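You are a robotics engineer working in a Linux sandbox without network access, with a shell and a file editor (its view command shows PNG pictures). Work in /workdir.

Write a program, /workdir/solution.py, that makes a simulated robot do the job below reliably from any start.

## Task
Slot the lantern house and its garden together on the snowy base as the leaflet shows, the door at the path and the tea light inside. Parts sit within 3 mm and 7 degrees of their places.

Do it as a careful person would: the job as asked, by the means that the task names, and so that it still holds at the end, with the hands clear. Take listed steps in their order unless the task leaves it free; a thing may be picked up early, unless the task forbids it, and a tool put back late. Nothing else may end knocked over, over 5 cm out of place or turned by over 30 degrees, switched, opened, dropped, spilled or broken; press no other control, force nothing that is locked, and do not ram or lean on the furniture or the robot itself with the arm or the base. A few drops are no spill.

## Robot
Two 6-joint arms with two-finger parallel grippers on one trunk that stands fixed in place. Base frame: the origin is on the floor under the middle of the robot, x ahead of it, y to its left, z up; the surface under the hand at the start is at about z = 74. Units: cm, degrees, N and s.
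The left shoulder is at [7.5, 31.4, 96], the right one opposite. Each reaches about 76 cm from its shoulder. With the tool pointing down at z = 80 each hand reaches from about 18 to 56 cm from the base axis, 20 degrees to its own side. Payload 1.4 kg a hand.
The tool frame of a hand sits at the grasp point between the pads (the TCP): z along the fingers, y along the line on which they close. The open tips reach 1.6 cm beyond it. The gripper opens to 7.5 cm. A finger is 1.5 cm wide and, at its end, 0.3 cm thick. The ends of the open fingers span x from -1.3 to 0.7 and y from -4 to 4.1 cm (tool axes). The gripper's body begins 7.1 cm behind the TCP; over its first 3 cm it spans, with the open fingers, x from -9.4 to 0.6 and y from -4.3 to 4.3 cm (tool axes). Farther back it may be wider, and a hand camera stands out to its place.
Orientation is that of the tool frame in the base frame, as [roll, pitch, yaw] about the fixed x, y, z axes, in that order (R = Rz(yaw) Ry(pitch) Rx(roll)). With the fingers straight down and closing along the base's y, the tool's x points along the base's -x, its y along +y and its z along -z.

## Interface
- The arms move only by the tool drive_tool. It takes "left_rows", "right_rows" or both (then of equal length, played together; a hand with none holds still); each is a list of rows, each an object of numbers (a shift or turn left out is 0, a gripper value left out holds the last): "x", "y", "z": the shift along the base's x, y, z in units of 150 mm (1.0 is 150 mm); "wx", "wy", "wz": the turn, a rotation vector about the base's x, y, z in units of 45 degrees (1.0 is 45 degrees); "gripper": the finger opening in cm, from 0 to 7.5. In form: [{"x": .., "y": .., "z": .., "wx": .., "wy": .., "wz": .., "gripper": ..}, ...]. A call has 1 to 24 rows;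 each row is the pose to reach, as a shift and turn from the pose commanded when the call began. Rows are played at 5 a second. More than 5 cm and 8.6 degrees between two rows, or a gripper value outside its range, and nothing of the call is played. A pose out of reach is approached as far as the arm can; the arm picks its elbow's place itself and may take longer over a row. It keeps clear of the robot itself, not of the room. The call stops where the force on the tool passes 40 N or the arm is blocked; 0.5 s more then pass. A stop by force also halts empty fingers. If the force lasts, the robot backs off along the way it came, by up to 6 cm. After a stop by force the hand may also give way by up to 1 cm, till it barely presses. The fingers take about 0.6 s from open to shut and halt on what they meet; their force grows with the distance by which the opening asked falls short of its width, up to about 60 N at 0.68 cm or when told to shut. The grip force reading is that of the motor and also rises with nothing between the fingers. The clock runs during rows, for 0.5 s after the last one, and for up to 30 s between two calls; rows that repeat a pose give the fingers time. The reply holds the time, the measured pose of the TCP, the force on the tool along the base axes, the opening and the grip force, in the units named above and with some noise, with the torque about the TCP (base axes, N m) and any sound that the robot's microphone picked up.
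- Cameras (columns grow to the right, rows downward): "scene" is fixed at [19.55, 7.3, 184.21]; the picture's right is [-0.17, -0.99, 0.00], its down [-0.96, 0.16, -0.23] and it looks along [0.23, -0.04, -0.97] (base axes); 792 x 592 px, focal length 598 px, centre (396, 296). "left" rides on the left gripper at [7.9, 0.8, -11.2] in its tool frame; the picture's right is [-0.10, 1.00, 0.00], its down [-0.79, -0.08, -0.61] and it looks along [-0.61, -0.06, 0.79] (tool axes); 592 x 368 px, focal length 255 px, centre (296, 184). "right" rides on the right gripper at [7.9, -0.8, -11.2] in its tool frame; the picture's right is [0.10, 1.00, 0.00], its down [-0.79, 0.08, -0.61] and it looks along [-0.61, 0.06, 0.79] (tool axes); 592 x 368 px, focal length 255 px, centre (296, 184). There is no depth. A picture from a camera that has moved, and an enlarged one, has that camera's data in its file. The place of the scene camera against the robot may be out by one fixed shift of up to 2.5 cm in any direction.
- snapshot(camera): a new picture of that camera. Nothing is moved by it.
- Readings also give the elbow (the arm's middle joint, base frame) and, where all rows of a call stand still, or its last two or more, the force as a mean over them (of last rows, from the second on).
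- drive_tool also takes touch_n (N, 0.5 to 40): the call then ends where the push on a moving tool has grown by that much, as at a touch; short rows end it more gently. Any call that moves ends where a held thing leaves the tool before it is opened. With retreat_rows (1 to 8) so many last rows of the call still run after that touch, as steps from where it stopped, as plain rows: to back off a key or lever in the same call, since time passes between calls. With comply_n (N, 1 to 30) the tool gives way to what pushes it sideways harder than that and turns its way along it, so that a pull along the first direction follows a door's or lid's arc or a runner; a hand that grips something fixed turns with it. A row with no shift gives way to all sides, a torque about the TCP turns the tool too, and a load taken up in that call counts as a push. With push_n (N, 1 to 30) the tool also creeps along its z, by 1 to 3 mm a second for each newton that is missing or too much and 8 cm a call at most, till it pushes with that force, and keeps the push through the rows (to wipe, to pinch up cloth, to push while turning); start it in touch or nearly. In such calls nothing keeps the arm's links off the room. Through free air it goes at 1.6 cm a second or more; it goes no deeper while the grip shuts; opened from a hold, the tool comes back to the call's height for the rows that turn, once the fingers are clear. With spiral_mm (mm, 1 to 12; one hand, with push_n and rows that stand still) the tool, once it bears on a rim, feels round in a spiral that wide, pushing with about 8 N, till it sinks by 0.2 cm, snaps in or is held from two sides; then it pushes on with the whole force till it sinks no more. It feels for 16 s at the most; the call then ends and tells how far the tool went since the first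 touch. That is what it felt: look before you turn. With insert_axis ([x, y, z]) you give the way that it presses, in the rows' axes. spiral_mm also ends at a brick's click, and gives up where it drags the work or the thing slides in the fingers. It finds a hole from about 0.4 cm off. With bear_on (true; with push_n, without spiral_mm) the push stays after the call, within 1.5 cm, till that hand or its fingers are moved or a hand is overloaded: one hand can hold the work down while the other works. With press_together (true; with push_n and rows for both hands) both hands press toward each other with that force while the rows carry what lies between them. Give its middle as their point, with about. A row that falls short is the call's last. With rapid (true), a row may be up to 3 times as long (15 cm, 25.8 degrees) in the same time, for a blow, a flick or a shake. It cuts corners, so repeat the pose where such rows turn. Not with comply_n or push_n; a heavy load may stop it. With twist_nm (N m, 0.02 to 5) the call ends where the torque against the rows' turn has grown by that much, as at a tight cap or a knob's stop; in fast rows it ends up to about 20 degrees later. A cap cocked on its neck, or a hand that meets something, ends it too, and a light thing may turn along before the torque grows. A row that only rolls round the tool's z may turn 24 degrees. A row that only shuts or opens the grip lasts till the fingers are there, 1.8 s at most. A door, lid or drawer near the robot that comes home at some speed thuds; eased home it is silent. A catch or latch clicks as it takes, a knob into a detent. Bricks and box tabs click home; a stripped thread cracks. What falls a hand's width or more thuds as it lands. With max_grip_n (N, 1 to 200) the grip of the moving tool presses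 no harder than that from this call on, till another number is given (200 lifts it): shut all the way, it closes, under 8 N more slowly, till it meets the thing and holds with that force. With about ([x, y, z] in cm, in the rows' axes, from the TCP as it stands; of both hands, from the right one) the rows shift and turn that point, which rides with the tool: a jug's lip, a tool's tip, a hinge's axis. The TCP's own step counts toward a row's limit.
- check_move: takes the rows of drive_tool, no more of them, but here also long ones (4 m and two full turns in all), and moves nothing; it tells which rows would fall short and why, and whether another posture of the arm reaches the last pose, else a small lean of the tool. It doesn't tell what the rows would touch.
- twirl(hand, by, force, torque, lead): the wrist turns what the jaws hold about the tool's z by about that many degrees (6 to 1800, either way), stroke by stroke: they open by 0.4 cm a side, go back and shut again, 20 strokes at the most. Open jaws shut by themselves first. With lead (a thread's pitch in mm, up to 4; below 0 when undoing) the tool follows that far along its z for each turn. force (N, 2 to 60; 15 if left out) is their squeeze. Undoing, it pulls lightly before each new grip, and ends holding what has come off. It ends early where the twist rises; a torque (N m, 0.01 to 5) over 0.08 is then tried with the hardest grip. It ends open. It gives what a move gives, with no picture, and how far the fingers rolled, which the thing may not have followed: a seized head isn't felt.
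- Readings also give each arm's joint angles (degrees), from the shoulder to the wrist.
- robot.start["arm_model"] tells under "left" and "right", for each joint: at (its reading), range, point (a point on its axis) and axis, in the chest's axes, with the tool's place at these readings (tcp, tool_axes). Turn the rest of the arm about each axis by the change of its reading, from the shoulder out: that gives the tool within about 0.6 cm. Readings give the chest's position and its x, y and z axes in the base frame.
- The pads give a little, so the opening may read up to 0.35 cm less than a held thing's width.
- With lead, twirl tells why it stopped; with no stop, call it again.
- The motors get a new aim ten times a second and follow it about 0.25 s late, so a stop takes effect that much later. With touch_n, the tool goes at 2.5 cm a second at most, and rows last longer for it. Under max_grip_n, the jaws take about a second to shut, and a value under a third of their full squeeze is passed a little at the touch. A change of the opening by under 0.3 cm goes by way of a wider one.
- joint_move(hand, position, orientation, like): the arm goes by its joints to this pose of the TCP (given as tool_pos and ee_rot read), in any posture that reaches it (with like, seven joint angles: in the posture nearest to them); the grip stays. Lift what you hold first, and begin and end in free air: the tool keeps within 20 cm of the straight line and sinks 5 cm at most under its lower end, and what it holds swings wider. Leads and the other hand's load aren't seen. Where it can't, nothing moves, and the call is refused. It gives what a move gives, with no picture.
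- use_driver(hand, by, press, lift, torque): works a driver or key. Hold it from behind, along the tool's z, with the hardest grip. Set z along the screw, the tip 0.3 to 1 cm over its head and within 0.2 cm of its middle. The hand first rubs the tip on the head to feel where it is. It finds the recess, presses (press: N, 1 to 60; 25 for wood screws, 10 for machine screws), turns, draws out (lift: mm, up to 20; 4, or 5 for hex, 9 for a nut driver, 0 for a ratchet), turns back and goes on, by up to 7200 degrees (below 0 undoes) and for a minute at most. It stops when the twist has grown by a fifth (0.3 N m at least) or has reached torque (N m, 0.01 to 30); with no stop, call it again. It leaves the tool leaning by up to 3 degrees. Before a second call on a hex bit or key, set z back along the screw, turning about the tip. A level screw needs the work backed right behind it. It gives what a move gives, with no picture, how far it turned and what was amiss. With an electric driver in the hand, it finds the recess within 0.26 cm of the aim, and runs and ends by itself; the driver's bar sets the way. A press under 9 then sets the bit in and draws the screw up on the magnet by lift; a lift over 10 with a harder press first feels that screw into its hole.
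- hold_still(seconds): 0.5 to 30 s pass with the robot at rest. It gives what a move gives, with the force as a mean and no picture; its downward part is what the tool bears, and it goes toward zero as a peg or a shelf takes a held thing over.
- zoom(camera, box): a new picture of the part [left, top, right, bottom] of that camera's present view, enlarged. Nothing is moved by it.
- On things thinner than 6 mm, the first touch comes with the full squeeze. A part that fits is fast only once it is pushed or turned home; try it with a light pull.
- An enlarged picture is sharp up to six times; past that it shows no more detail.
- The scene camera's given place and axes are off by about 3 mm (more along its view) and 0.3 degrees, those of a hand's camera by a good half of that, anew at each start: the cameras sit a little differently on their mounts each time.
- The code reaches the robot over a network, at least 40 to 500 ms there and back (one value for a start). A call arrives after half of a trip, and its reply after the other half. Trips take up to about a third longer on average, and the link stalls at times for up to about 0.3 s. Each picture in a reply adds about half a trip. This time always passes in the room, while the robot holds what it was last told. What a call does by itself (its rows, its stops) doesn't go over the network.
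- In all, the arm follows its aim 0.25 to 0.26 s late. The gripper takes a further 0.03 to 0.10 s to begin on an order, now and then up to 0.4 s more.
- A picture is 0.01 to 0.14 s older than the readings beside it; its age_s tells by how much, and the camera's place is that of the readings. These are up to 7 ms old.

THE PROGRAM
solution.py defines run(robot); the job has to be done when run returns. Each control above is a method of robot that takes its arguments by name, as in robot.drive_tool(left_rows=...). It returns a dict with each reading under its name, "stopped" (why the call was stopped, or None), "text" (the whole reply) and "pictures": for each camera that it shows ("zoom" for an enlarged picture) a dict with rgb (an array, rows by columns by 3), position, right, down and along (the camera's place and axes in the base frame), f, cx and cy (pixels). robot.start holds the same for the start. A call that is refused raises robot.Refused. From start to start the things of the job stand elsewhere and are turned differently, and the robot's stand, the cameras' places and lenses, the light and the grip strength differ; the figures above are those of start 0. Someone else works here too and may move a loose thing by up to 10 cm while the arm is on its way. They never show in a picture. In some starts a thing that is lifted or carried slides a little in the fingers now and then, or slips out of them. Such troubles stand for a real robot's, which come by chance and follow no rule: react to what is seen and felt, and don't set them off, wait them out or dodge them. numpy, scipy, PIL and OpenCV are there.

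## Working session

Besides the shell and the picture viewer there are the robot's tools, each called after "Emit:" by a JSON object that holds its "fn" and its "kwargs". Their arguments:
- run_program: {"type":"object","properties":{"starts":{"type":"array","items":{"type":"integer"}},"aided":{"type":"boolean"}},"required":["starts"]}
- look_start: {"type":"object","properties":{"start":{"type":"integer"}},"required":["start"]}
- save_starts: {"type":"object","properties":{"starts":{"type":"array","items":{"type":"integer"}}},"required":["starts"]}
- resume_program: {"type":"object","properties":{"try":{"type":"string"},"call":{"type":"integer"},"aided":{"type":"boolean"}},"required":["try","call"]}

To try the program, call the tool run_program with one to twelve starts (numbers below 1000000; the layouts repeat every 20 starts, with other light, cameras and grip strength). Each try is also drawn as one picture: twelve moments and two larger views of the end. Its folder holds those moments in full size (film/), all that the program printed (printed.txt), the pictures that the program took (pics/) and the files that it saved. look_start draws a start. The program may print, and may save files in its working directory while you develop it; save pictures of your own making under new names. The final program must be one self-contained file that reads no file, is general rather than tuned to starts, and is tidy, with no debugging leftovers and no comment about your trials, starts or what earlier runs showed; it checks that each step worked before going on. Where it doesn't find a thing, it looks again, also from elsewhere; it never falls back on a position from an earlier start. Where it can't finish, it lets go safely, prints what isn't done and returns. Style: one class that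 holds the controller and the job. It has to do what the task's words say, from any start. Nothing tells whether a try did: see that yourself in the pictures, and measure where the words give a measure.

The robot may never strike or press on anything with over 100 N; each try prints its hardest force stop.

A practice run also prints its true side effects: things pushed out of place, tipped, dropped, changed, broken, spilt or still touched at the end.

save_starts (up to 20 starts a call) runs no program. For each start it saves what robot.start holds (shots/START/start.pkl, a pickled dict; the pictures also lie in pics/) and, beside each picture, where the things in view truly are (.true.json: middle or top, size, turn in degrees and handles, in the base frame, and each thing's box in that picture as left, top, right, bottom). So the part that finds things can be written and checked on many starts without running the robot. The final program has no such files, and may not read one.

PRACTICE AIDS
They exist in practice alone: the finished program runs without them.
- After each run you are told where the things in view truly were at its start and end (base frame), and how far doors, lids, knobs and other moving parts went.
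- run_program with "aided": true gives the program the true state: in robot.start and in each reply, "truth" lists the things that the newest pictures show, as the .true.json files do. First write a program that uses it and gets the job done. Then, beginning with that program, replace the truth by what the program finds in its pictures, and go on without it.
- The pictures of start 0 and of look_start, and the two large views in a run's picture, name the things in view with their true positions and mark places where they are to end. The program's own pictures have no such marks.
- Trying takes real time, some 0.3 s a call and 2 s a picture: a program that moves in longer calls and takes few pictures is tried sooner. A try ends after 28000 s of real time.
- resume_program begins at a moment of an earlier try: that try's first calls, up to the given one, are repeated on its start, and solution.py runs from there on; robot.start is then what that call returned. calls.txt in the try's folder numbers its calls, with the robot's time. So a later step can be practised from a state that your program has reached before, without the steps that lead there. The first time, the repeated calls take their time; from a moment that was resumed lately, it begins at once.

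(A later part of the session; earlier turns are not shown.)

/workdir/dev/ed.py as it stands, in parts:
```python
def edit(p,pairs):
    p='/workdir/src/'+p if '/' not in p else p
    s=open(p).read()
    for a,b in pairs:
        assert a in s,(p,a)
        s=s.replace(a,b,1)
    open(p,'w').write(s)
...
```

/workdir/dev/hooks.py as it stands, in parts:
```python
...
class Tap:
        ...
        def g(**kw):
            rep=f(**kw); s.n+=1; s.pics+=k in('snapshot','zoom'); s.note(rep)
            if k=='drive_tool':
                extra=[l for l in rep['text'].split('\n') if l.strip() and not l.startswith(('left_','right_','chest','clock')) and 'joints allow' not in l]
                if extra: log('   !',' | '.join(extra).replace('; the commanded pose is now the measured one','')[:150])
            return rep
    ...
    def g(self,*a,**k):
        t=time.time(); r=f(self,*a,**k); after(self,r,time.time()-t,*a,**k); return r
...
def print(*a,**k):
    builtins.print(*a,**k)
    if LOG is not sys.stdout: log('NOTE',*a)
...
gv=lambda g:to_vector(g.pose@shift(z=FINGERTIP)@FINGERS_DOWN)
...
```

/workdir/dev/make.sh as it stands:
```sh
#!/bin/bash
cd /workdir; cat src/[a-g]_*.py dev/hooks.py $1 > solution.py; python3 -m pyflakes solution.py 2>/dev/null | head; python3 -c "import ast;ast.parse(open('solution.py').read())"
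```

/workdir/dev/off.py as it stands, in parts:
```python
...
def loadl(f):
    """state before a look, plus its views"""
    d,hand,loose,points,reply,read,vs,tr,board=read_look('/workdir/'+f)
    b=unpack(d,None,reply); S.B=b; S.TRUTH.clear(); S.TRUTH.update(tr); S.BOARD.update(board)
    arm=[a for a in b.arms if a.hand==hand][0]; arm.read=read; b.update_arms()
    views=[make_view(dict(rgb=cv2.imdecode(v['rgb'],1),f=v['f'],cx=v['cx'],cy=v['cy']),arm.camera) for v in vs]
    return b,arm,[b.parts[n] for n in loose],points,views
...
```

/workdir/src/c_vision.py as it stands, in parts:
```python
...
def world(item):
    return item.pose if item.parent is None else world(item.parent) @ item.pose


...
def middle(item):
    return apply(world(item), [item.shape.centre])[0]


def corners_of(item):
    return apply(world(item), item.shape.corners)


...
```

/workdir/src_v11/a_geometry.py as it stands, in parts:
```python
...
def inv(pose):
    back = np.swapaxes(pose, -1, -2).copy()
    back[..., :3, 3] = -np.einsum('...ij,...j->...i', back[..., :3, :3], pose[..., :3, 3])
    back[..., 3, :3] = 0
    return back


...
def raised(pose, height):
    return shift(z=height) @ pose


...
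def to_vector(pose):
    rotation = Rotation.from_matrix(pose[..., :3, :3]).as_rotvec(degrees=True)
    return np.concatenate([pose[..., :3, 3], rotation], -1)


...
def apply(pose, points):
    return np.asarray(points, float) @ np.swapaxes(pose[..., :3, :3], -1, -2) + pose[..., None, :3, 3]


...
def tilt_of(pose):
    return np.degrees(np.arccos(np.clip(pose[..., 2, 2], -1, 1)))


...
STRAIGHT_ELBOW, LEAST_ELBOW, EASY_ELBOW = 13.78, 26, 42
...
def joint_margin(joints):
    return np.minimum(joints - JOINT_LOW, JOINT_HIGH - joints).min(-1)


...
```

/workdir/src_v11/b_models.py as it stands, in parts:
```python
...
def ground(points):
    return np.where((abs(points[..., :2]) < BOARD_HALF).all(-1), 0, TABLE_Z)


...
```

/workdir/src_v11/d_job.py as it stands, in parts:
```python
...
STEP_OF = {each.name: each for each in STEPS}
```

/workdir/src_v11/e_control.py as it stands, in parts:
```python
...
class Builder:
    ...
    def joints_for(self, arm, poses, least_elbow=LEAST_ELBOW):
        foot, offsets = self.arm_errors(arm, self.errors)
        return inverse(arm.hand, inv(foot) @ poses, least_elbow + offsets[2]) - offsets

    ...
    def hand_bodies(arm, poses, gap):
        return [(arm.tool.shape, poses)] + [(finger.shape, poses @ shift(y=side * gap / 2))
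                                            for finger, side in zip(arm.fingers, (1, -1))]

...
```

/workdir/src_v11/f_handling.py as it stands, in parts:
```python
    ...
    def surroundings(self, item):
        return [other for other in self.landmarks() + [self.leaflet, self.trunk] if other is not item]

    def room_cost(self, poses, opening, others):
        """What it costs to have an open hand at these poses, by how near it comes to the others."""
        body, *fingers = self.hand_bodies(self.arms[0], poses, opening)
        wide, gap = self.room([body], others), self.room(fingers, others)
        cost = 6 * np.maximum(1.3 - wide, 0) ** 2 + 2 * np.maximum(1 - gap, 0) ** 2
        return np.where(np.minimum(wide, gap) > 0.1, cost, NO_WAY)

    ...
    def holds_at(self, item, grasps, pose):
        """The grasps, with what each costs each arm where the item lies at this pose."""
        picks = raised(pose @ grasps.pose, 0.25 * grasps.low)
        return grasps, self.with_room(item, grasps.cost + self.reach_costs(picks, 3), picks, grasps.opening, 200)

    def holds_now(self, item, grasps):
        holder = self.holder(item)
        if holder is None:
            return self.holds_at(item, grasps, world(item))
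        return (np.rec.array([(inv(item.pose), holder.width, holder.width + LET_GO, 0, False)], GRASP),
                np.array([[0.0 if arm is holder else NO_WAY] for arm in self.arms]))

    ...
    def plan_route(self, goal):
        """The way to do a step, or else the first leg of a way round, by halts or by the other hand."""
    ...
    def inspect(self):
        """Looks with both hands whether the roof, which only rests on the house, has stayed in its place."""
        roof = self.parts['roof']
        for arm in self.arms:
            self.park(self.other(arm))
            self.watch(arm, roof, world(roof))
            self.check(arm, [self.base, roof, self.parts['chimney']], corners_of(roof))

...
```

```bash
cd /workdir && for d in 023_start60 026_start80 027_start100 033_start100 034_start100 035_start120 037_start160; do echo $d; grep -E "chimney" runs/$d/log.txt | grep -E "STEP|NOTE|route" | cut -c1-200; done; cat runs/040_start200/printed.txt; ls runs/043_start220/l4[6-9]*; grep -E "chimney" runs/043_start220/log.txt | sed -n 1,60p | cut -c1-200
```

```text
023_start60
2554 c679 NOTE Not in place: tea light, door wall, window wall, first gable, second gable, roof, chimney, first tabbed half, second tabbed half, first pointed half, second pointed half, snowman, fence
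026_start80
   1 c0 NOTE plan {'chimney': 32, 'first gable': 40, 'window wall': 44, 'tea light': 22}
1734 c468 NOTE GIVEUP there was no headway {'window wall', 'first gable', 'second gable', 'chimney', 'roof'}
027_start100
1546 c522   route chimney 1000.0 6s
1546 c522 NOTE no hand can bring the chimney to its place; looking round
1580 c532   route chimney 1000.0 4s
1580 c532 NOTE no hand can bring the chimney to its place; looking round
1612 c541   route chimney 1000.0 4s
1612 c541 NOTE no hand can bring the chimney to its place; looking round
1640 c550   route chimney 1000.0 4s
1640 c550 NOTE no hand can bring the chimney to its place; looking round
1672 c559   route chimney 1000.0 8s
1672 c559 NOTE no hand can bring the chimney to its place; looking round
1701 c568   route chimney 1000.0 5s
1701 c568 NOTE no hand can bring the chimney to its place; looking round
1726 c577   route chimney 1000.0 3s
1726 c577 NOTE no hand can bring the chimney to its place; looking round
1754 c586   route chimney 1000.0 4s
1754 c586 NOTE no hand can bring the chimney to its place; looking round
1781 c595   route chimney 1000.0 4s
1781 c595 NOTE no hand can bring the chimney to its place; looking round
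1810 c605 NOTE Not in place: chimney, first tabbed half, second tabbed half, first pointed half, second pointed half, snowman, fence
033_start100
034_start100
035_start120
 688 c467   route chimney 1000.0 1s
 688 c467 NOTE no hand can bring the chimney to its place; looking round
 704 c477 STEP chimney board right 13.5 [  0.    -0.5    2.3  -96.18 -96.18 -46.91] w 2.2 [  6.   -17.     1.2    0.   125.6  128.93]
 786 c538 STEP chimney board left 8.6 [  0.     0.     2.3  -36.72 -36.72 -84.46] w 2.2 [  6. -24.   0.   0.   0.  60.]
 859 c599 STEP chimney roof right 1.8 [  0.    0.    2.3   0.  -30.    0. ] w 2.6
037_start160
 837 c442   route chimney 1000.0 101s
 837 c442 NOTE no hand can bring the chimney to its place; looking round
 869 c452 STEP chimney board right 16.3 [  0.    -0.5    2.3  -96.18 -96.18 -46.91] w 2.2 [-13.   -37.27   0.3   86.3   23.12  23.74]
 957 c522 STEP chimney roof right 6.6 [  0.     0.     3.35 -36.72 -36.72 -84.46] w 2.2
no hand can bring the chimney to its place; looking round
The lantern house and its garden are built.
runs/043_start220/l466.pk
runs/043_start220/l468.pk
runs/043_start220/l471.pk
runs/043_start220/l473.pk
runs/043_start220/l478.pk
runs/043_start220/l481.pk
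runs/043_start220/l483.pk
runs/043_start220/l487.pk
runs/043_start220/l490.pk
runs/043_start220/l492.pk
runs/043_start220/l494.pk
runs/043_start220/l498.pk
  20 c17   recognise chimney 2 [-11.11  23.76   1.59] 0.83/24 sure 0.00 err [-29.21  49.16   1.19] yaw -3.8/-64.0 tilt 6.5/88 1.1s
  22 c18   recognise chimney 2 [-10.47  18.99   0.83] 0.23/3 sure 0.00 err [-28.57  44.39   0.43] yaw 158.3/-64.0 tilt 92.1/88 1.0s
  24 c19   recognise chimney 2 [-5.56 22.66  1.93] 0.86/40 sure 0.00 err [-23.66  48.06   1.53] yaw -179.9/-64.0 tilt 10.1/88 1.7s
  38 c26   recognise chimney 2 [ 18.37 -25.38   0.09] 0.83/113 sure 0.97 err [ 0.27  0.02 -0.31] yaw 115.5/-64.0 tilt 87.5/88 2.9s
  38 c26   released chimney [  2.34 -28.92  -6.66  92.41  13.56  14.02] 0.83/113 not seated
  39 c27   twin chimney lead 72 0.80/93 err [ 0.37  0.05 -0.38] yaw 115.6/-64.0 tilt 87.2/88
  48 c33        chimney 0.87/15 [-0.22  0.06 -0.24  0.3   0.3  -0.06] err [ 0.24 -0.25 -0.34] yaw 115.9/-64.0 tilt 87.5/88
  55 c37        chimney 0.92/18 [ 0.25 -0.01 -0.    0.19 -0.66 -0.17] err [ 0.14 -0.05 -0.36] yaw 115.3/-64.0 tilt 87.7/88
 867 c468   route chimney 1000.0 107s
 867 c468 NOTE no hand can bring the chimney to its place; looking round
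 892 c473        chimney 0.83/154 [-0.04 -0.    0.17  0.11  0.3   0.26] err [ 0.31 -0.   -0.36] yaw 115.6/-64.0 tilt 87.8/88
 892 c473   released chimney [-36.8   -2.22 -10.75  86.73 -15.27 -16.66] 0.83/154 not seated
 892 c474   twin chimney lead 113 0.85/154 err [ 0.33 -0.   -0.37] yaw 115.6/-64.0 tilt 87.8/88
 985 c478   route chimney 1000.0 85s
 985 c478 NOTE no hand can bring the chimney to its place; looking round
1011 c483        chimney 0.81/151 [ 0.01 -0.    0.01  0.13 -0.06 -0.01] err [ 0.33  0.01 -0.38] yaw 115.5/-64.0 tilt 87.9/88
1011 c483   released chimney [-36.8   -2.23 -10.77  86.82 -15.33 -16.64] 0.81/151 not seated
1012 c484   twin chimney lead 106 0.85/151 err [ 0.33  0.   -0.39] yaw 115.6/-64.0 tilt 87.8/88
1106 c487   route chimney 1000.0 87s
1106 c487 NOTE no hand can bring the chimney to its place; looking round
1130 c492        chimney 0.08/182 [ 0.03  0.   -0.   -0.26  0.13 -0.1 ] err [-29.51  23.07  12.39] yaw 135.9/-64.0 tilt 0.2/88
1132 c494        chimney 0.84/145 [ 0.05  0.   -0.05 -0.   -0.03  0.05] err [ 0.27  0.02 -0.38] yaw 115.5/-64.0 tilt 87.8/88
1132 c494   released chimney [-36.73  -2.21 -10.78  86.73 -15.41 -16.59] 0.84/145 not seated
1133 c495   twin chimney lead 94 0.85/144 err [ 0.25  0.02 -0.37] yaw 115.5/-64.0 tilt 87.8/88
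1140 c498        chimney 0.89/13 [-0.21  0.05 -0.18  0.28  0.05  0.  ] err [ 0.18 -0.25 -0.33] yaw 115.5/-64.0 tilt 88.1/88
1140 c498 STEP chimney board right 18.8 [  0.    -0.5    3.35 -96.18 -96.18 -46.91] w 2.2 [  3.  -37.    0.3  88.5   0.    0. ]
1153 c505        chimney 0.78/207 [ 0.2   0.22 -0.11 -0.28 -0.05  0.4 ] err [-0.02 -0.12 -0.11] yaw 115.5/-64.0 tilt 87.8/88
1158 c509        chimney 0.85/200 [ 0.06  0.    0.09 -0.4   0.03 -0.05] err [ 0.04 -0.03 -0.09] yaw 115.5/-64.0 tilt 87.4/88
1160 c512        chimney 0.86/201 [ 0.    0.01  0.   -0.09  0.08  0.02] err [ 0.04 -0.03 -0.08] yaw 115.6/-64.0 tilt 87.3/88
1165 c518        chimney 0.90/153 [ 0.01  0.03 -0.02  0.07 -0.02  0.04] err [ 0.02 -0.03 -0.06] yaw 115.6/-64.0 tilt 87.4/88
1179 c526        chimney 0.77/85 [-0.13  0.02 -0.16  1.24  0.19 -0.05] err [-0.55 -0.58 -0.17] yaw -0.4/-180.0 tilt 90.4/90
1189 c533        chimney 0.58/213 [-0.02  0.02 -0.07 -0.18  0.34 -0.  ] err [-0.42 -0.2  -0.08] yaw -0.5/179.0 tilt 89.0/89
1194 c538        chimney 0.58/231 [-0.01  0.01 -0.03  0.02  0.14 -0.02] err [-0.3  -0.19 -0.17] yaw 0.0/-180.0 tilt 88.8/89
1199 c543        chimney 0.59/237 [-0.    0.02  0.01 -0.01  0.05 -0.  ] err [-0.37 -0.22 -0.17] yaw -0.0/-180.0 tilt 88.6/88
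1204 c548        chimney 0.56/234 [-0.    0.02  0.01  0.04  0.02  0.  ] err [-0.34 -0.19 -0.18] yaw 0.0/-180.0 tilt 88.7/88
1208 c553        chimney 0.57/235 [-0.    0.01  0.02  0.02 -0.   -0.  ] err [-0.34 -0.21 -0.26] yaw -0.0/-180.0 tilt 88.5/88
1215 c560        chimney 0.88/204 [ 0.1  -0.19  0.15 -0.95 -0.09  0.05] err [-0.4  -0.35 -0.19] yaw -0.1/-180.0 tilt 87.5/88
1217 c562        chimney 0.79/73 [ 0.47 -0.06  0.   -0.87  0.25  0.32] err [ 0.07 -0.36 -0.22] yaw 0.2/-180.0 tilt 86.7/88
1217 c562 STEP chimney roof right 6.5 [  0.     0.     3.35 -36.72 -36.72 -84.46] w 2.2
1227 c569        chimney 0.79/145 [-0.16  0.22 -0.43  4.01 -0.71  0.12] err [-0.12  0.07 -0.17] yaw -0.5/-180.0 tilt 90.7/88
1230 c573        chimney 0.76/159 [-0.    0.03  0.02  0.39  0.03 -0.03] err [-0.12  0.05 -0.15] yaw -0.5/-180.0 tilt 91.1/88
1234 c579        chimney 0.71/120 [-0.01 -0.06  0.01 -0.35 -0.01  0.03] err [-0.13  0.04 -0.2 ] yaw -0.5/-180.0 tilt 90.7/88
1252 c587        chimney 0.79/98 [-0.05 -0.03 -0.42 -0.85  2.71 -0.54] err [ 0.14  0.19 -0.15] yaw 135.4/-44.0 tilt 2.7/2
1263 c594        chimney 0.81/210 [-0.    0.25  0.17 -0.45 -0.02  0.07] err [0.01 0.01 0.02] yaw 136.0/-43.0 tilt 1.2/2
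1268 c599        chimney 0.77/223 [ 0.02 -0.05 -0.   -0.24  0.01  0.09] err [-0.01 -0.06 -0.  ] yaw 136.5/-43.0 tilt 2.0/2
1274 c604        chimney 0.81/224 [ 0.   -0.02  0.    0.19  0.01  0.06] err [ 0.05 -0.04 -0.01] yaw 136.3/-43.0 tilt 2.1/2
1279 c609        chimney 0.82/222 [ 0.01 -0.04 -0.   -0.07 -0.    0.04] err [ 0.04 -0.06 -0.05] yaw 136.3/-43.0 tilt 2.2/2
1297 c618        chimney 0.78/164 [-0.   -0.04  0.   -0.03 -0.04  0.58] err [-0.08 -0.14 -0.  ] yaw 136.6/-44.0 tilt 2.1/0
1298 c620        chimney 0.97/104 [ 0.11 -0.09 -0.01  2.41  0.98 -1.95] err [-0.06  0.09 -0.01] yaw 134.7/-44.0 tilt 0.9/0
1298 c620   released chimney [-0.   -0.02 -0.    0.41  0.81 -0.98] 0.97/104 SITS
1823 c1004        chimney 0.99/78 [-0.02 -0.12  0.   -0.48 -0.46  0.13] err [-0.02 -0.04 -0.01] yaw 135.0/-44.0 tilt 0.4/0
1834 c1010        chimney 1.00/46 [ 0.04  0.01  0.01 -1.06 -0.57  1.7 ] err [-0.06 -0.06  0.  ] yaw 136.7/-44.0 tilt 1.3/0
1838 c1012 FINAL chimney [ 0.02 -0.13  0.01] yaw -180 tilt 0
```

Emit:
{"fn": "look_start", "kwargs": {"start": 220}}

```text
clock: 0.0
left_tool_pos: [22.49, 50.23, 97.3]
left_ee_rot: [179.5, 0.0, -179.8]
left_force: [0.1, 0.9, -0.2]
left_ft_torque: [0.03, 0.0, 0.03]
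left_finger_gap: 7.5
left_grip_force: 0.0
left_joint angles: [-43.8, 3.8, 0.0, 102.2, 73.6, 90.4, -43.7]
left_elbow: [8.74, 32.77, 122.39]
right_tool_pos: [28.89, -41.82, 97.05]
right_ee_rot: [-179.4, -0.1, 179.8]
right_force: [1.2, -0.6, -0.1]
right_ft_torque: [-0.02, -0.02, 0.0]
right_finger_gap: 7.48
right_grip_force: 0.1
right_joint angles: [-23.2, 5.4, 0.0, 101.1, 73.4, 90.6, -23.0]
right_elbow: [9.88, -31.64, 122.13]
chest position: [-0.03, -0.01, 96.01]
chest axes: [[1.0, 0.0004, 0.0], [-0.0004, 1.0, 0.0], [0.0, 0.0, 1.0]]
pictures: runs/044_start220/pics/000_scene.png, runs/044_start220/pics/000_right.png, runs/044_start220/pics/000_left.png
```

View /workdir/runs/044_start220/pics/000_scene.png

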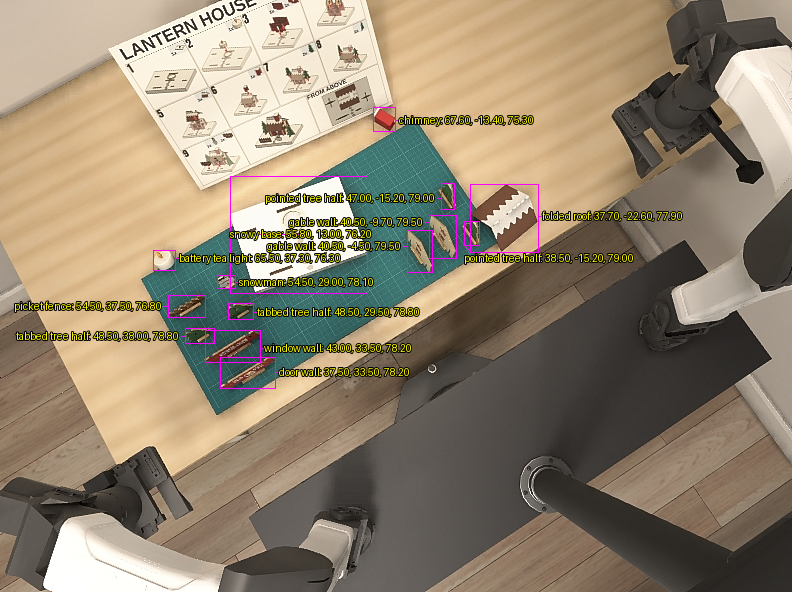

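```bash
cd /workdir && bash dev/make.sh && export OMP_NUM_THREADS=1 && cat > dev/ch220.py <<'EOF'
import sys; sys.path.insert(0,'/workdir/dev')
from off import *
for f in ['runs/043_start220/l468.pk','runs/043_start220/l478.pk','runs/043_start220/l487.pk','runs/043_start220/l498.pk','runs/043_start220/l509.pk']:
    b,arm,loose,points,views=loadl(f)
    it=b.parts['chimney']; g=it.all_grasps
    picks=raised(world(it)@g.pose,0.25*g.low)
    a=b.arms[1]
    J=b.joints_for(a,np.stack([picks,raised(picks,3)]),STRAIGHT_ELBOW)
    m=joint_margin(J)
    room=b.room_cost(picks,g.opening,b.surroundings(it))
    body,*fingers=b.hand_bodies(a,picks,g.opening)
    wide,gap=b.room([body],b.surroundings(it)),b.room(fingers,b.surroundings(it))
    print(f,middle(it),apply(inv(b.trunk.pose),middle(it)[None]))
    o=np.argsort(-np.minimum(m.min(0),6)-np.minimum(np.minimum(wide,gap),0.3)*10)[:10]
    for i in o: print('  ',i,gv(g[i]),'w %.1f o %.1f'%(g.width[i],g.opening[i]),'low',g.low[i],'m',m[:,i],'wide %.2f gap %.2f'%(wide[i],gap[i]),'tilt %.0f'%(180-tilt_of(picks[i])),J[0,i])
EOF
python3 dev/ch220.py
```

```text
runs/043_start220/l468.pk [ 18.24 -25.45   0.04] [[ 67.83 -13.01  74.94]]
   421 [  0.    -0.5    3.35 -96.18 -96.18 -46.91] w 2.2 o 2.8 low False m [13.42 11.74] wide 1.12 gap 0.09 tilt 40 [14.54 77.02 38.42 25.05 83.86 -8.17]
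   165 [  0.    -0.5    3.35 -96.18 -96.18 -46.91] w 2.2 o 4.0 low False m [13.42 11.74] wide 1.12 gap 0.09 tilt 40 [14.54 77.02 38.42 25.05 83.86 -8.17]
   420 [  0.    -0.5    2.3  -96.18 -96.18 -46.91] w 2.2 o 2.8 low False m [22.38 21.15] wide 1.13 gap 0.05 tilt 40 [14.33 72.67 47.38 20.46 83.73 -8.34]
   164 [  0.    -0.5    2.3  -96.18 -96.18 -46.91] w 2.2 o 4.0 low False m [22.38 21.15] wide 1.13 gap 0.04 tilt 40 [14.33 72.67 47.38 20.46 83.73 -8.34]
   166 [   0.     -0.5     2.3  -100.84 -100.84  -41.77] w 2.2 o 4.0 low False m [38.46 38.17] wide -0.06 gap -0.01 tilt 47 [13.91 66.94 63.46  3.17 82.37 -7.72]
   422 [   0.     -0.5     2.3  -100.84 -100.84  -41.77] w 2.2 o 2.8 low False m [38.46 38.17] wide -0.06 gap -0.00 tilt 47 [13.91 66.94 63.46  3.17 82.37 -7.72]
   423 [   0.     -0.5     3.35 -100.84 -100.84  -41.77] w 2.2 o 2.8 low False m [32.78 32.45] wide -0.23 gap 0.04 tilt 47 [14.13 69.64 57.78  6.13 82.54 -7.56]
   167 [   0.     -0.5     3.35 -100.84 -100.84  -41.77] w 2.2 o 4.0 low False m [32.78 32.45] wide -0.23 gap 0.03 tilt 47 [14.13 69.64 57.78  6.13 82.54 -7.56]
   445 [   0.      0.      3.35 -104.09 -104.09  -37.89] w 2.2 o 2.8 low False m [41.93 41.95] wide -0.80 gap 0.51 tilt 52 [13.84 66.4  66.93 -4.77 81.62 -7.  ]
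   189 [   0.      0.      3.35 -104.09 -104.09  -37.89] w 2.2 o 4.0 low False m [41.93 41.95] wide -0.80 gap 0.50 tilt 52 [13.84 66.4  66.93 -4.77 81.62 -7.  ]
runs/043_start220/l478.pk [ 18.43 -25.4    0.03] [[ 68.   -12.97  74.93]]
   421 [  0.    -0.5    3.35 -96.18 -96.18 -46.91] w 2.2 o 2.8 low False m [11.07  9.18] wide 1.01 gap 0.08 tilt 40 [14.32 78.13 36.07 26.36 83.41 -8.29]
   165 [  0.    -0.5    3.35 -96.18 -96.18 -46.91] w 2.2 o 4.0 low False m [11.07  9.18] wide 1.01 gap 0.08 tilt 40 [14.32 78.13 36.07 26.36 83.41 -8.29]
   420 [  0.    -0.5    2.3  -96.18 -96.18 -46.91] w 2.2 o 2.8 low False m [20.76 19.45] wide 1.15 gap 0.04 tilt 40 [14.1  73.42 45.76 21.4  83.27 -8.46]
   164 [  0.    -0.5    2.3  -96.18 -96.18 -46.91] w 2.2 o 4.0 low False m [20.76 19.45] wide 1.15 gap 0.04 tilt 40 [14.1  73.42 45.76 21.4  83.27 -8.46]
   166 [   0.     -0.5     2.3  -100.84 -100.84  -41.77] w 2.2 o 4.0 low False m [37.48 37.18] wide -0.08 gap -0.01 tilt 47 [13.67 67.36 62.48  3.81 81.9  -7.78]
   422 [   0.     -0.5     2.3  -100.84 -100.84  -41.77] w 2.2 o 2.8 low False m [37.48 37.18] wide -0.08 gap -0.01 tilt 47 [13.67 67.36 62.48  3.81 81.9  -7.78]
   423 [   0.     -0.5     3.35 -100.84 -100.84  -41.77] w 2.2 o 2.8 low False m [31.64 31.3 ] wide -0.35 gap 0.03 tilt 47 [13.9  70.14 56.64  6.84 82.07 -7.62]
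   167 [   0.     -0.5     3.35 -100.84 -100.84  -41.77] w 2.2 o 4.0 low False m [31.64 31.3 ] wide -0.35 gap 0.03 tilt 47 [13.9  70.14 56.64  6.84 82.07 -7.62]
   444 [   0.      0.      2.3  -104.09 -104.09  -37.89] w 2.2 o 2.8 low False m [45.53 45.99] wide -0.82 gap 0.46 tilt 52 [13.36 64.47 70.97 -6.77 80.95 -7.18]
   188 [   0.      0.      2.3  -104.09 -104.09  -37.89] w 2.2 o 4.0 low False m [45.53 45.99] wide -0.82 gap 0.45 tilt 52 [13.36 64.47 70.97 -6.77 80.95 -7.18]
runs/043_start220/l487.pk [ 18.43 -25.4    0.01] [[ 68.01 -12.99  74.91]]
   421 [  0.    -0.5    3.35 -96.18 -96.18 -46.91] w 2.2 o 2.8 low False m [10.79  8.87] wide 1.01 gap 0.07 tilt 40 [14.31 78.28 35.79 26.56 83.4  -8.25]
   165 [  0.    -0.5    3.35 -96.18 -96.18 -46.91] w 2.2 o 4.0 low False m [10.79  8.87] wide 1.01 gap 0.07 tilt 40 [14.31 78.28 35.79 26.56 83.4  -8.25]
   420 [  0.    -0.5    2.3  -96.18 -96.18 -46.91] w 2.2 o 2.8 low False m [20.56 19.24] wide 1.15 gap 0.03 tilt 40 [14.09 73.53 45.56 21.56 83.26 -8.42]
   164 [  0.    -0.5    2.3  -96.18 -96.18 -46.91] w 2.2 o 4.0 low False m [20.56 19.24] wide 1.15 gap 0.03 tilt 40 [14.09 73.53 45.56 21.56 83.26 -8.42]
   166 [   0.     -0.5     2.3  -100.84 -100.84  -41.77] w 2.2 o 4.0 low False m [37.35 37.05] wide -0.08 gap -0.03 tilt 47 [13.66 67.42 62.35  3.93 81.9  -7.74]
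   422 [   0.     -0.5     2.3  -100.84 -100.84  -41.77] w 2.2 o 2.8 low False m [37.35 37.05] wide -0.08 gap -0.02 tilt 47 [13.66 67.42 62.35  3.93 81.9  -7.74]
   423 [   0.     -0.5     3.35 -100.84 -100.84  -41.77] w 2.2 o 2.8 low False m [31.5  31.15] wide -0.36 gap 0.02 tilt 47 [13.89 70.21 56.5   6.97 82.06 -7.58]
   167 [   0.     -0.5     3.35 -100.84 -100.84  -41.77] w 2.2 o 4.0 low False m [31.5  31.15] wide -0.36 gap 0.01 tilt 47 [13.89 70.21 56.5   6.97 82.06 -7.58]
   188 [   0.      0.      2.3  -104.09 -104.09  -37.89] w 2.2 o 4.0 low False m [45.48 45.88] wide -0.82 gap 0.44 tilt 52 [13.35 64.52 70.86 -6.66 80.95 -7.14]
   444 [   0.      0.      2.3  -104.09 -104.09  -37.89] w 2.2 o 2.8 low False m [45.48 45.88] wide -0.82 gap 0.44 tilt 52 [13.35 64.52 70.86 -6.66 80.95 -7.14]
runs/043_start220/l498.pk [ 18.35 -25.38   0.03] [[ 67.95 -12.98  74.93]]
   421 [  0.    -0.5    3.35 -96.18 -96.18 -46.91] w 2.2 o 2.8 low False m [11.46  9.58] wide 1.06 gap 0.09 tilt 40 [14.32 77.91 36.46 26.27 83.37 -8.11]
   165 [  0.    -0.5    3.35 -96.18 -96.18 -46.91] w 2.2 o 4.0 low False m [11.46  9.58] wide 1.06 gap 0.08 tilt 40 [14.32 77.91 36.46 26.27 83.37 -8.11]
   420 [  0.    -0.5    2.3  -96.18 -96.18 -46.91] w 2.2 o 2.8 low False m [21.04 19.73] wide 1.17 gap 0.05 tilt 40 [14.11 73.26 46.04 21.37 83.24 -8.28]
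   164 [  0.    -0.5    2.3  -96.18 -96.18 -46.91] w 2.2 o 4.0 low False m [21.04 19.73] wide 1.17 gap 0.04 tilt 40 [14.11 73.26 46.04 21.37 83.24 -8.28]
   166 [   0.     -0.5     2.3  -100.84 -100.84  -41.77] w 2.2 o 4.0 low False m [37.69 37.38] wide -0.10 gap -0.01 tilt 47 [13.68 67.22 62.69  3.81 81.89 -7.59]
   422 [   0.     -0.5     2.3  -100.84 -100.84  -41.77] w 2.2 o 2.8 low False m [37.69 37.38] wide -0.10 gap -0.01 tilt 47 [13.68 67.22 62.69  3.81 81.89 -7.59]
   423 [   0.     -0.5     3.35 -100.84 -100.84  -41.77] w 2.2 o 2.8 low False m [31.88 31.53] wide -0.30 gap 0.03 tilt 47 [13.91 69.99 56.88  6.83 82.06 -7.43]
   167 [   0.     -0.5     3.35 -100.84 -100.84  -41.77] w 2.2 o 4.0 low False m [31.88 31.53] wide -0.30 gap 0.03 tilt 47 [13.91 69.99 56.88  6.83 82.06 -7.43]
   444 [   0.      0.      2.3  -104.09 -104.09  -37.89] w 2.2 o 2.8 low False m [45.66 46.18] wide -0.80 gap 0.46 tilt 52 [13.37 64.34 71.17 -6.77 80.96 -6.98]
   188 [   0.      0.      2.3  -104.09 -104.09  -37.89] w 2.2 o 4.0 low False m [45.66 46.18] wide -0.80 gap 0.46 tilt 52 [13.37 64.34 71.17 -6.77 80.96 -6.98]
runs/043_start220/l509.pk [ 18.08 -25.52   0.29] [[ 67.73 -13.12  75.19]]
   165 [  0.    -0.5    3.35 -96.18 -96.18 -46.91] w 2.2 o 4.0 low False m [13.91 12.05] wide 1.46 gap 0.34 tilt 40 [14.17 76.34 38.91 25.33 82.98 -7.96]
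   164 [  0.    -0.5    2.3  -96.18 -96.18 -46.91] w 2.2 o 4.0 low False m [22.81 21.44] wide 1.44 gap 0.30 tilt 40 [13.95 72.01 47.81 20.78 82.84 -8.14]
   420 [  0.    -0.5    2.3  -96.18 -96.18 -46.91] w 2.2 o 2.8 low False m [22.81 21.44] wide 1.44 gap 0.31 tilt 40 [13.95 72.01 47.81 20.78 82.84 -8.14]
   421 [  0.    -0.5    3.35 -96.18 -96.18 -46.91] w 2.2 o 2.8 low False m [13.91 12.05] wide 1.46 gap 0.35 tilt 40 [14.17 76.34 38.91 25.33 82.98 -7.96]
   166 [   0.     -0.5     2.3  -100.84 -100.84  -41.77] w 2.2 o 4.0 low False m [38.95 38.56] wide -0.38 gap 0.25 tilt 47 [13.52 66.22 63.95  3.48 81.51 -7.4 ]
   422 [   0.     -0.5     2.3  -100.84 -100.84  -41.77] w 2.2 o 2.8 low False m [38.95 38.56] wide -0.38 gap 0.25 tilt 47 [13.52 66.22 63.95  3.48 81.51 -7.4 ]
   423 [   0.     -0.5     3.35 -100.84 -100.84  -41.77] w 2.2 o 2.8 low False m [33.3  32.86] wide -0.38 gap 0.29 tilt 47 [13.76 68.91 58.3   6.41 81.67 -7.24]
   167 [   0.     -0.5     3.35 -100.84 -100.84  -41.77] w 2.2 o 4.0 low False m [33.3  32.86] wide -0.38 gap 0.29 tilt 47 [13.76 68.91 58.3   6.41 81.67 -7.24]
   445 [   0.      0.      3.35 -104.09 -104.09  -37.89] w 2.2 o 2.8 low False m [42.47 42.39] wide -0.50 gap 0.76 tilt 52 [13.46 65.65 67.47 -4.49 80.77 -6.6 ]
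   189 [   0.      0.      3.35 -104.09 -104.09  -37.89] w 2.2 o 4.0 low False m [42.47 42.39] wide -0.50 gap 0.76 tilt 52 [13.46 65.65 67.47 -4.49 80.77 -6.6 ]
```

```bash
cd /workdir && grep -n -A12 -E "^def (ground|settled|lying|resting|corners_of|middle)\(" src/*.py | cut -d- -f3- | cut -c1-150 | head -90; grep -n -B2 -A22 "^def shape" src/b_models.py | head -60
```

```text
src/b_models.py:258:def ground(points):
    return np.where((abs(points[..., :2]) < BOARD_HALF).all(-1), 0, TABLE_Z)


def distance_to(model, points, limit=3.0):
    """The least distance of each set of points from a shape; above the limit it is only a lower bound."""
    distance = np.maximum(model.low - points, points - model.high).max(-1)
    near = distance < limit
    if near.any():
        outside = model.body.astype(np.float32) @ np.c_[points[near], np.ones(near.sum())].T.astype(np.float32)
        pieces = [piece.max(0) for piece in np.split(outside, model.starts)]
        distance[near] = np.maximum(distance[near], np.min(pieces, 0))
    return distance.min(-1)

src/c_vision.py:388:def middle(item):
    return apply(world(item), [item.shape.centre])[0]


src/c_vision.py:392:def corners_of(item):
    return apply(world(item), item.shape.corners)


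src/c_vision.py:396:def resting(model, pose):
    """The shape turned as in the pose, with its middle over the origin and its lowest point on it."""
    return shift(*-apply(pose, [model.centre])[0, :2], -apply(pose, model.corners)[:, 2].min()) @ pose


src/c_vision.py:401:def lying(item, spot, yaw, rest):
    """The item's pose when it rests on the ground with its middle over the spot."""
    return planar(*spot[:2], ground(np.asarray(spot)), yaw) @ resting(item.shape, rest)


src/c_vision.py:406:def settled(item):
    """The pose into which the item falls when it is let go on level ground."""
    nearest = min((world(item) @ inv(rest) for rest in item.rests), key=tilt_of)
    return lying(item, middle(item), yaw_of(nearest), inv(nearest) @ world(item))


def upright_freedom(item, slide, rise, rock, spin):
    return freedom(item, [slide, slide, rise, rock, rock, spin], shift(*middle(item)))


def evidence(item):
    return item.amount * (2 * item.share - 1)

82-
83-
84:def shape(solids, spacing=0.6):
85-    """Pieces put together, with points along their edges for clearance checks."""
86-    edges = np.vstack([s.edges for s in solids])
87-    bodies = [s for s in solids if not s.decal]
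88-    skin = np.vstack([np.linspace(a, b, int(norm(b - a) / spacing) + 2) for s in bodies for a, b in s.edges])
89-    skin = skin[np.unique(np.floor(skin / (spacing / 2)), axis=0, return_index=True)[1]]
90-
91-    def padded(arrays):
92-        return np.array([np.resize(each, (max(map(len, arrays)), each.shape[1])) for each in arrays], float)
93-
94-    corners = np.vstack([s.points for s in solids])
95-    low, high = corners.min(0), corners.max(0)
96-    return Record(edges=edges, sharp=np.concatenate([s.sharp for s in solids]),
97-                  skin=skin, corners=corners[ConvexHull(corners).vertices],
98-                  low=low, high=high, centre=(low + high) / 2, size=high - low, dots=surface_dots(solids),
99-                  points=padded([s.points for s in solids]), planes=padded([s.planes for s in solids]),
100-                  colours=padded([s.colours for s in solids]), body=np.vstack([s.planes for s in bodies]),
101-                  starts=np.cumsum([len(s.planes) for s in bodies[:-1]], dtype=int))
102-
103-
104-def wall_shape(door):
105-    if door:
106-        marks = [np.vstack([ellipse(0, 4, 0.87, 0.87), rectangle(-0.87, 0.87, 1.13, 4)])]
```

```bash
cd /workdir && cp -r src src_v12 && python3 - <<'EOF'
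import sys; sys.path.insert(0,'dev')
from ed import *
import inspect; print(inspect.getsource(edit))
EOF
grep -n "def unsunk\|def on_ground" src/*.py; diff -r src src_v12 && echo same
```

```text
def edit(p,pairs):
    p='/workdir/src/'+p if '/' not in p else p
    s=open(p).read()
    for a,b in pairs:
        assert a in s,(p,a)
        s=s.replace(a,b,1)
    open(p,'w').write(s)

same
```

```bash
cd /workdir && python3 - <<'EOF'
import sys; sys.path.insert(0,'dev')
from ed import *
edit('c_vision.py',[('''def upright_freedom(item,''','''def above_ground(item):
    """The item's pose, raised by as much as a fit from afar has put it into the ground."""
    corners = corners_of(item)
    return raised(world(item), max(ground(corners).min() - corners[:, 2].min(), 0))


def upright_freedom(item,''')])
edit('f_handling.py',[('return self.holds_at(item, grasps, world(item))','return self.holds_at(item, grasps, above_ground(item))')])
EOF
bash dev/make.sh; export OMP_NUM_THREADS=1; cat > dev/ch220b.py <<'EOF'
import sys; sys.path.insert(0,'/workdir/dev')
from off import *
for f in ['runs/043_start220/l468.pk','runs/043_start220/l478.pk','runs/043_start220/l487.pk','runs/043_start220/l037.pk']:
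    b,arm,loose,points,views=loadl(f)
    print({n:round(float((above_ground(i)-world(i))[2,3]),2) for n,i in b.parts.items()})
    if '037' in f: break
    t=time.time(); w=b.plan_route(STEP_OF['chimney']); print(f,w.cost,w.arm.hand,gv(w.grasp),to_vector(w.goal),time.time()-t)
EOF
python3 dev/ch220b.py
```

```text
{'door wall': 0.0, 'window wall': 0.0, 'first gable': 0.0, 'second gable': 0.0, 'first tabbed half': 0.0, 'second tabbed half': 0.0, 'first pointed half': 0.0, 'second pointed half': 0.0, 'snowman': 0.0, 'fence': 0.0, 'base': 0.0, 'roof': 0.0, 'chimney': 0.35, 'tea light': 0.0}
runs/043_start220/l468.pk 12.005048406429935 right [  0.    -0.5    2.3  -96.18 -96.18 -46.91] [  3.  -37.    0.3  88.5   0.    0. ] 0.3601984977722168
{'door wall': 0.0, 'window wall': 0.0, 'first gable': 0.0, 'second gable': 0.0, 'first tabbed half': 0.0, 'second tabbed half': 0.0, 'first pointed half': 0.0, 'second pointed half': 0.0, 'snowman': 0.0, 'fence': 0.0, 'base': 0.0, 'roof': 0.0, 'chimney': 0.35, 'tea light': 0.0}
runs/043_start220/l478.pk 13.67315863650548 right [  0.    -0.5    2.3  -96.18 -96.18 -46.91] [-10.   -34.27   0.3   86.3   23.12  23.74] 0.37836122512817383
{'door wall': 0.0, 'window wall': 0.0, 'first gable': 0.0, 'second gable': 0.0, 'first tabbed half': 0.0, 'second tabbed half': 0.0, 'first pointed half': 0.0, 'second pointed half': 0.0, 'snowman': 0.0, 'fence': 0.0, 'base': 0.0, 'roof': 0.0, 'chimney': 0.37, 'tea light': 0.0}
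runs/043_start220/l487.pk 12.047778077346642 right [  0.    -0.5    2.3  -96.18 -96.18 -46.91] [  3.  -37.    0.3  88.5   0.    0. ] 0.35068225860595703
{'door wall': 0.0, 'window wall': 0.0, 'first gable': 0.0, 'second gable': 0.0, 'first tabbed half': 0.0, 'second tabbed half': 0.0, 'first pointed half': 0.0, 'second pointed half': 0.0, 'snowman': 0.0, 'fence': 0.0, 'base': 0.0, 'roof': 0.0, 'chimney': 0.34, 'tea light': 0.0}
```

```bash
cd /workdir && cat src/[a-g]_*.py > solution.py && cp -r src src_v13 && python3 -m pyflakes solution.py; python3 -c "import ast;ast.parse(open('solution.py').read())"; awk 'length>120' solution.py | wc -l; wc -l solution.py; grep -n -E "open\(|pickle|truth|imwrite|import " solution.py; sed -n 1,30p solution.py
```

```text
0
2310 solution.py
7:from collections import Counter
8:from itertools import product
9:from types import SimpleNamespace as Record
11:import cv2
12:import numpy as np
13:from scipy import ndimage
14:from scipy.interpolate import interp1d
15:from scipy.linalg import block_diag
16:from scipy.optimize import least_squares
17:from scipy.spatial import ConvexHull, KDTree
18:from scipy.spatial.transform import Rotation
"""Builds the lantern house on its snowy base, step by step as the leaflet shows.

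Every part has a solid model. The models are fitted to the edges in the pictures, which gives the
places of the parts and the true place of each hand; each grasp and insertion is aimed by that.
Units: cm and degrees. Poses are 4 x 4 matrices.
"""
from collections import Counter
from itertools import product
from types import SimpleNamespace as Record

import cv2
import numpy as np
from scipy import ndimage
from scipy.interpolate import interp1d
from scipy.linalg import block_diag
from scipy.optimize import least_squares
from scipy.spatial import ConvexHull, KDTree
from scipy.spatial.transform import Rotation

# ---------------------------------------------------------------------------------------- poses

norm, RANDOM = np.linalg.norm, np.random.default_rng(0)
AROUND, NO_POINTS = np.r_[np.eye(3), -np.eye(3)], np.zeros((0, 3))


def inv(pose):
    back = np.swapaxes(pose, -1, -2).copy()
    back[..., :3, 3] = -np.einsum('...ij,...j->...i', back[..., :3, :3], pose[..., :3, 3])
    back[..., 3, :3] = 0
    return back
python3.13: No module named pyflakes
```

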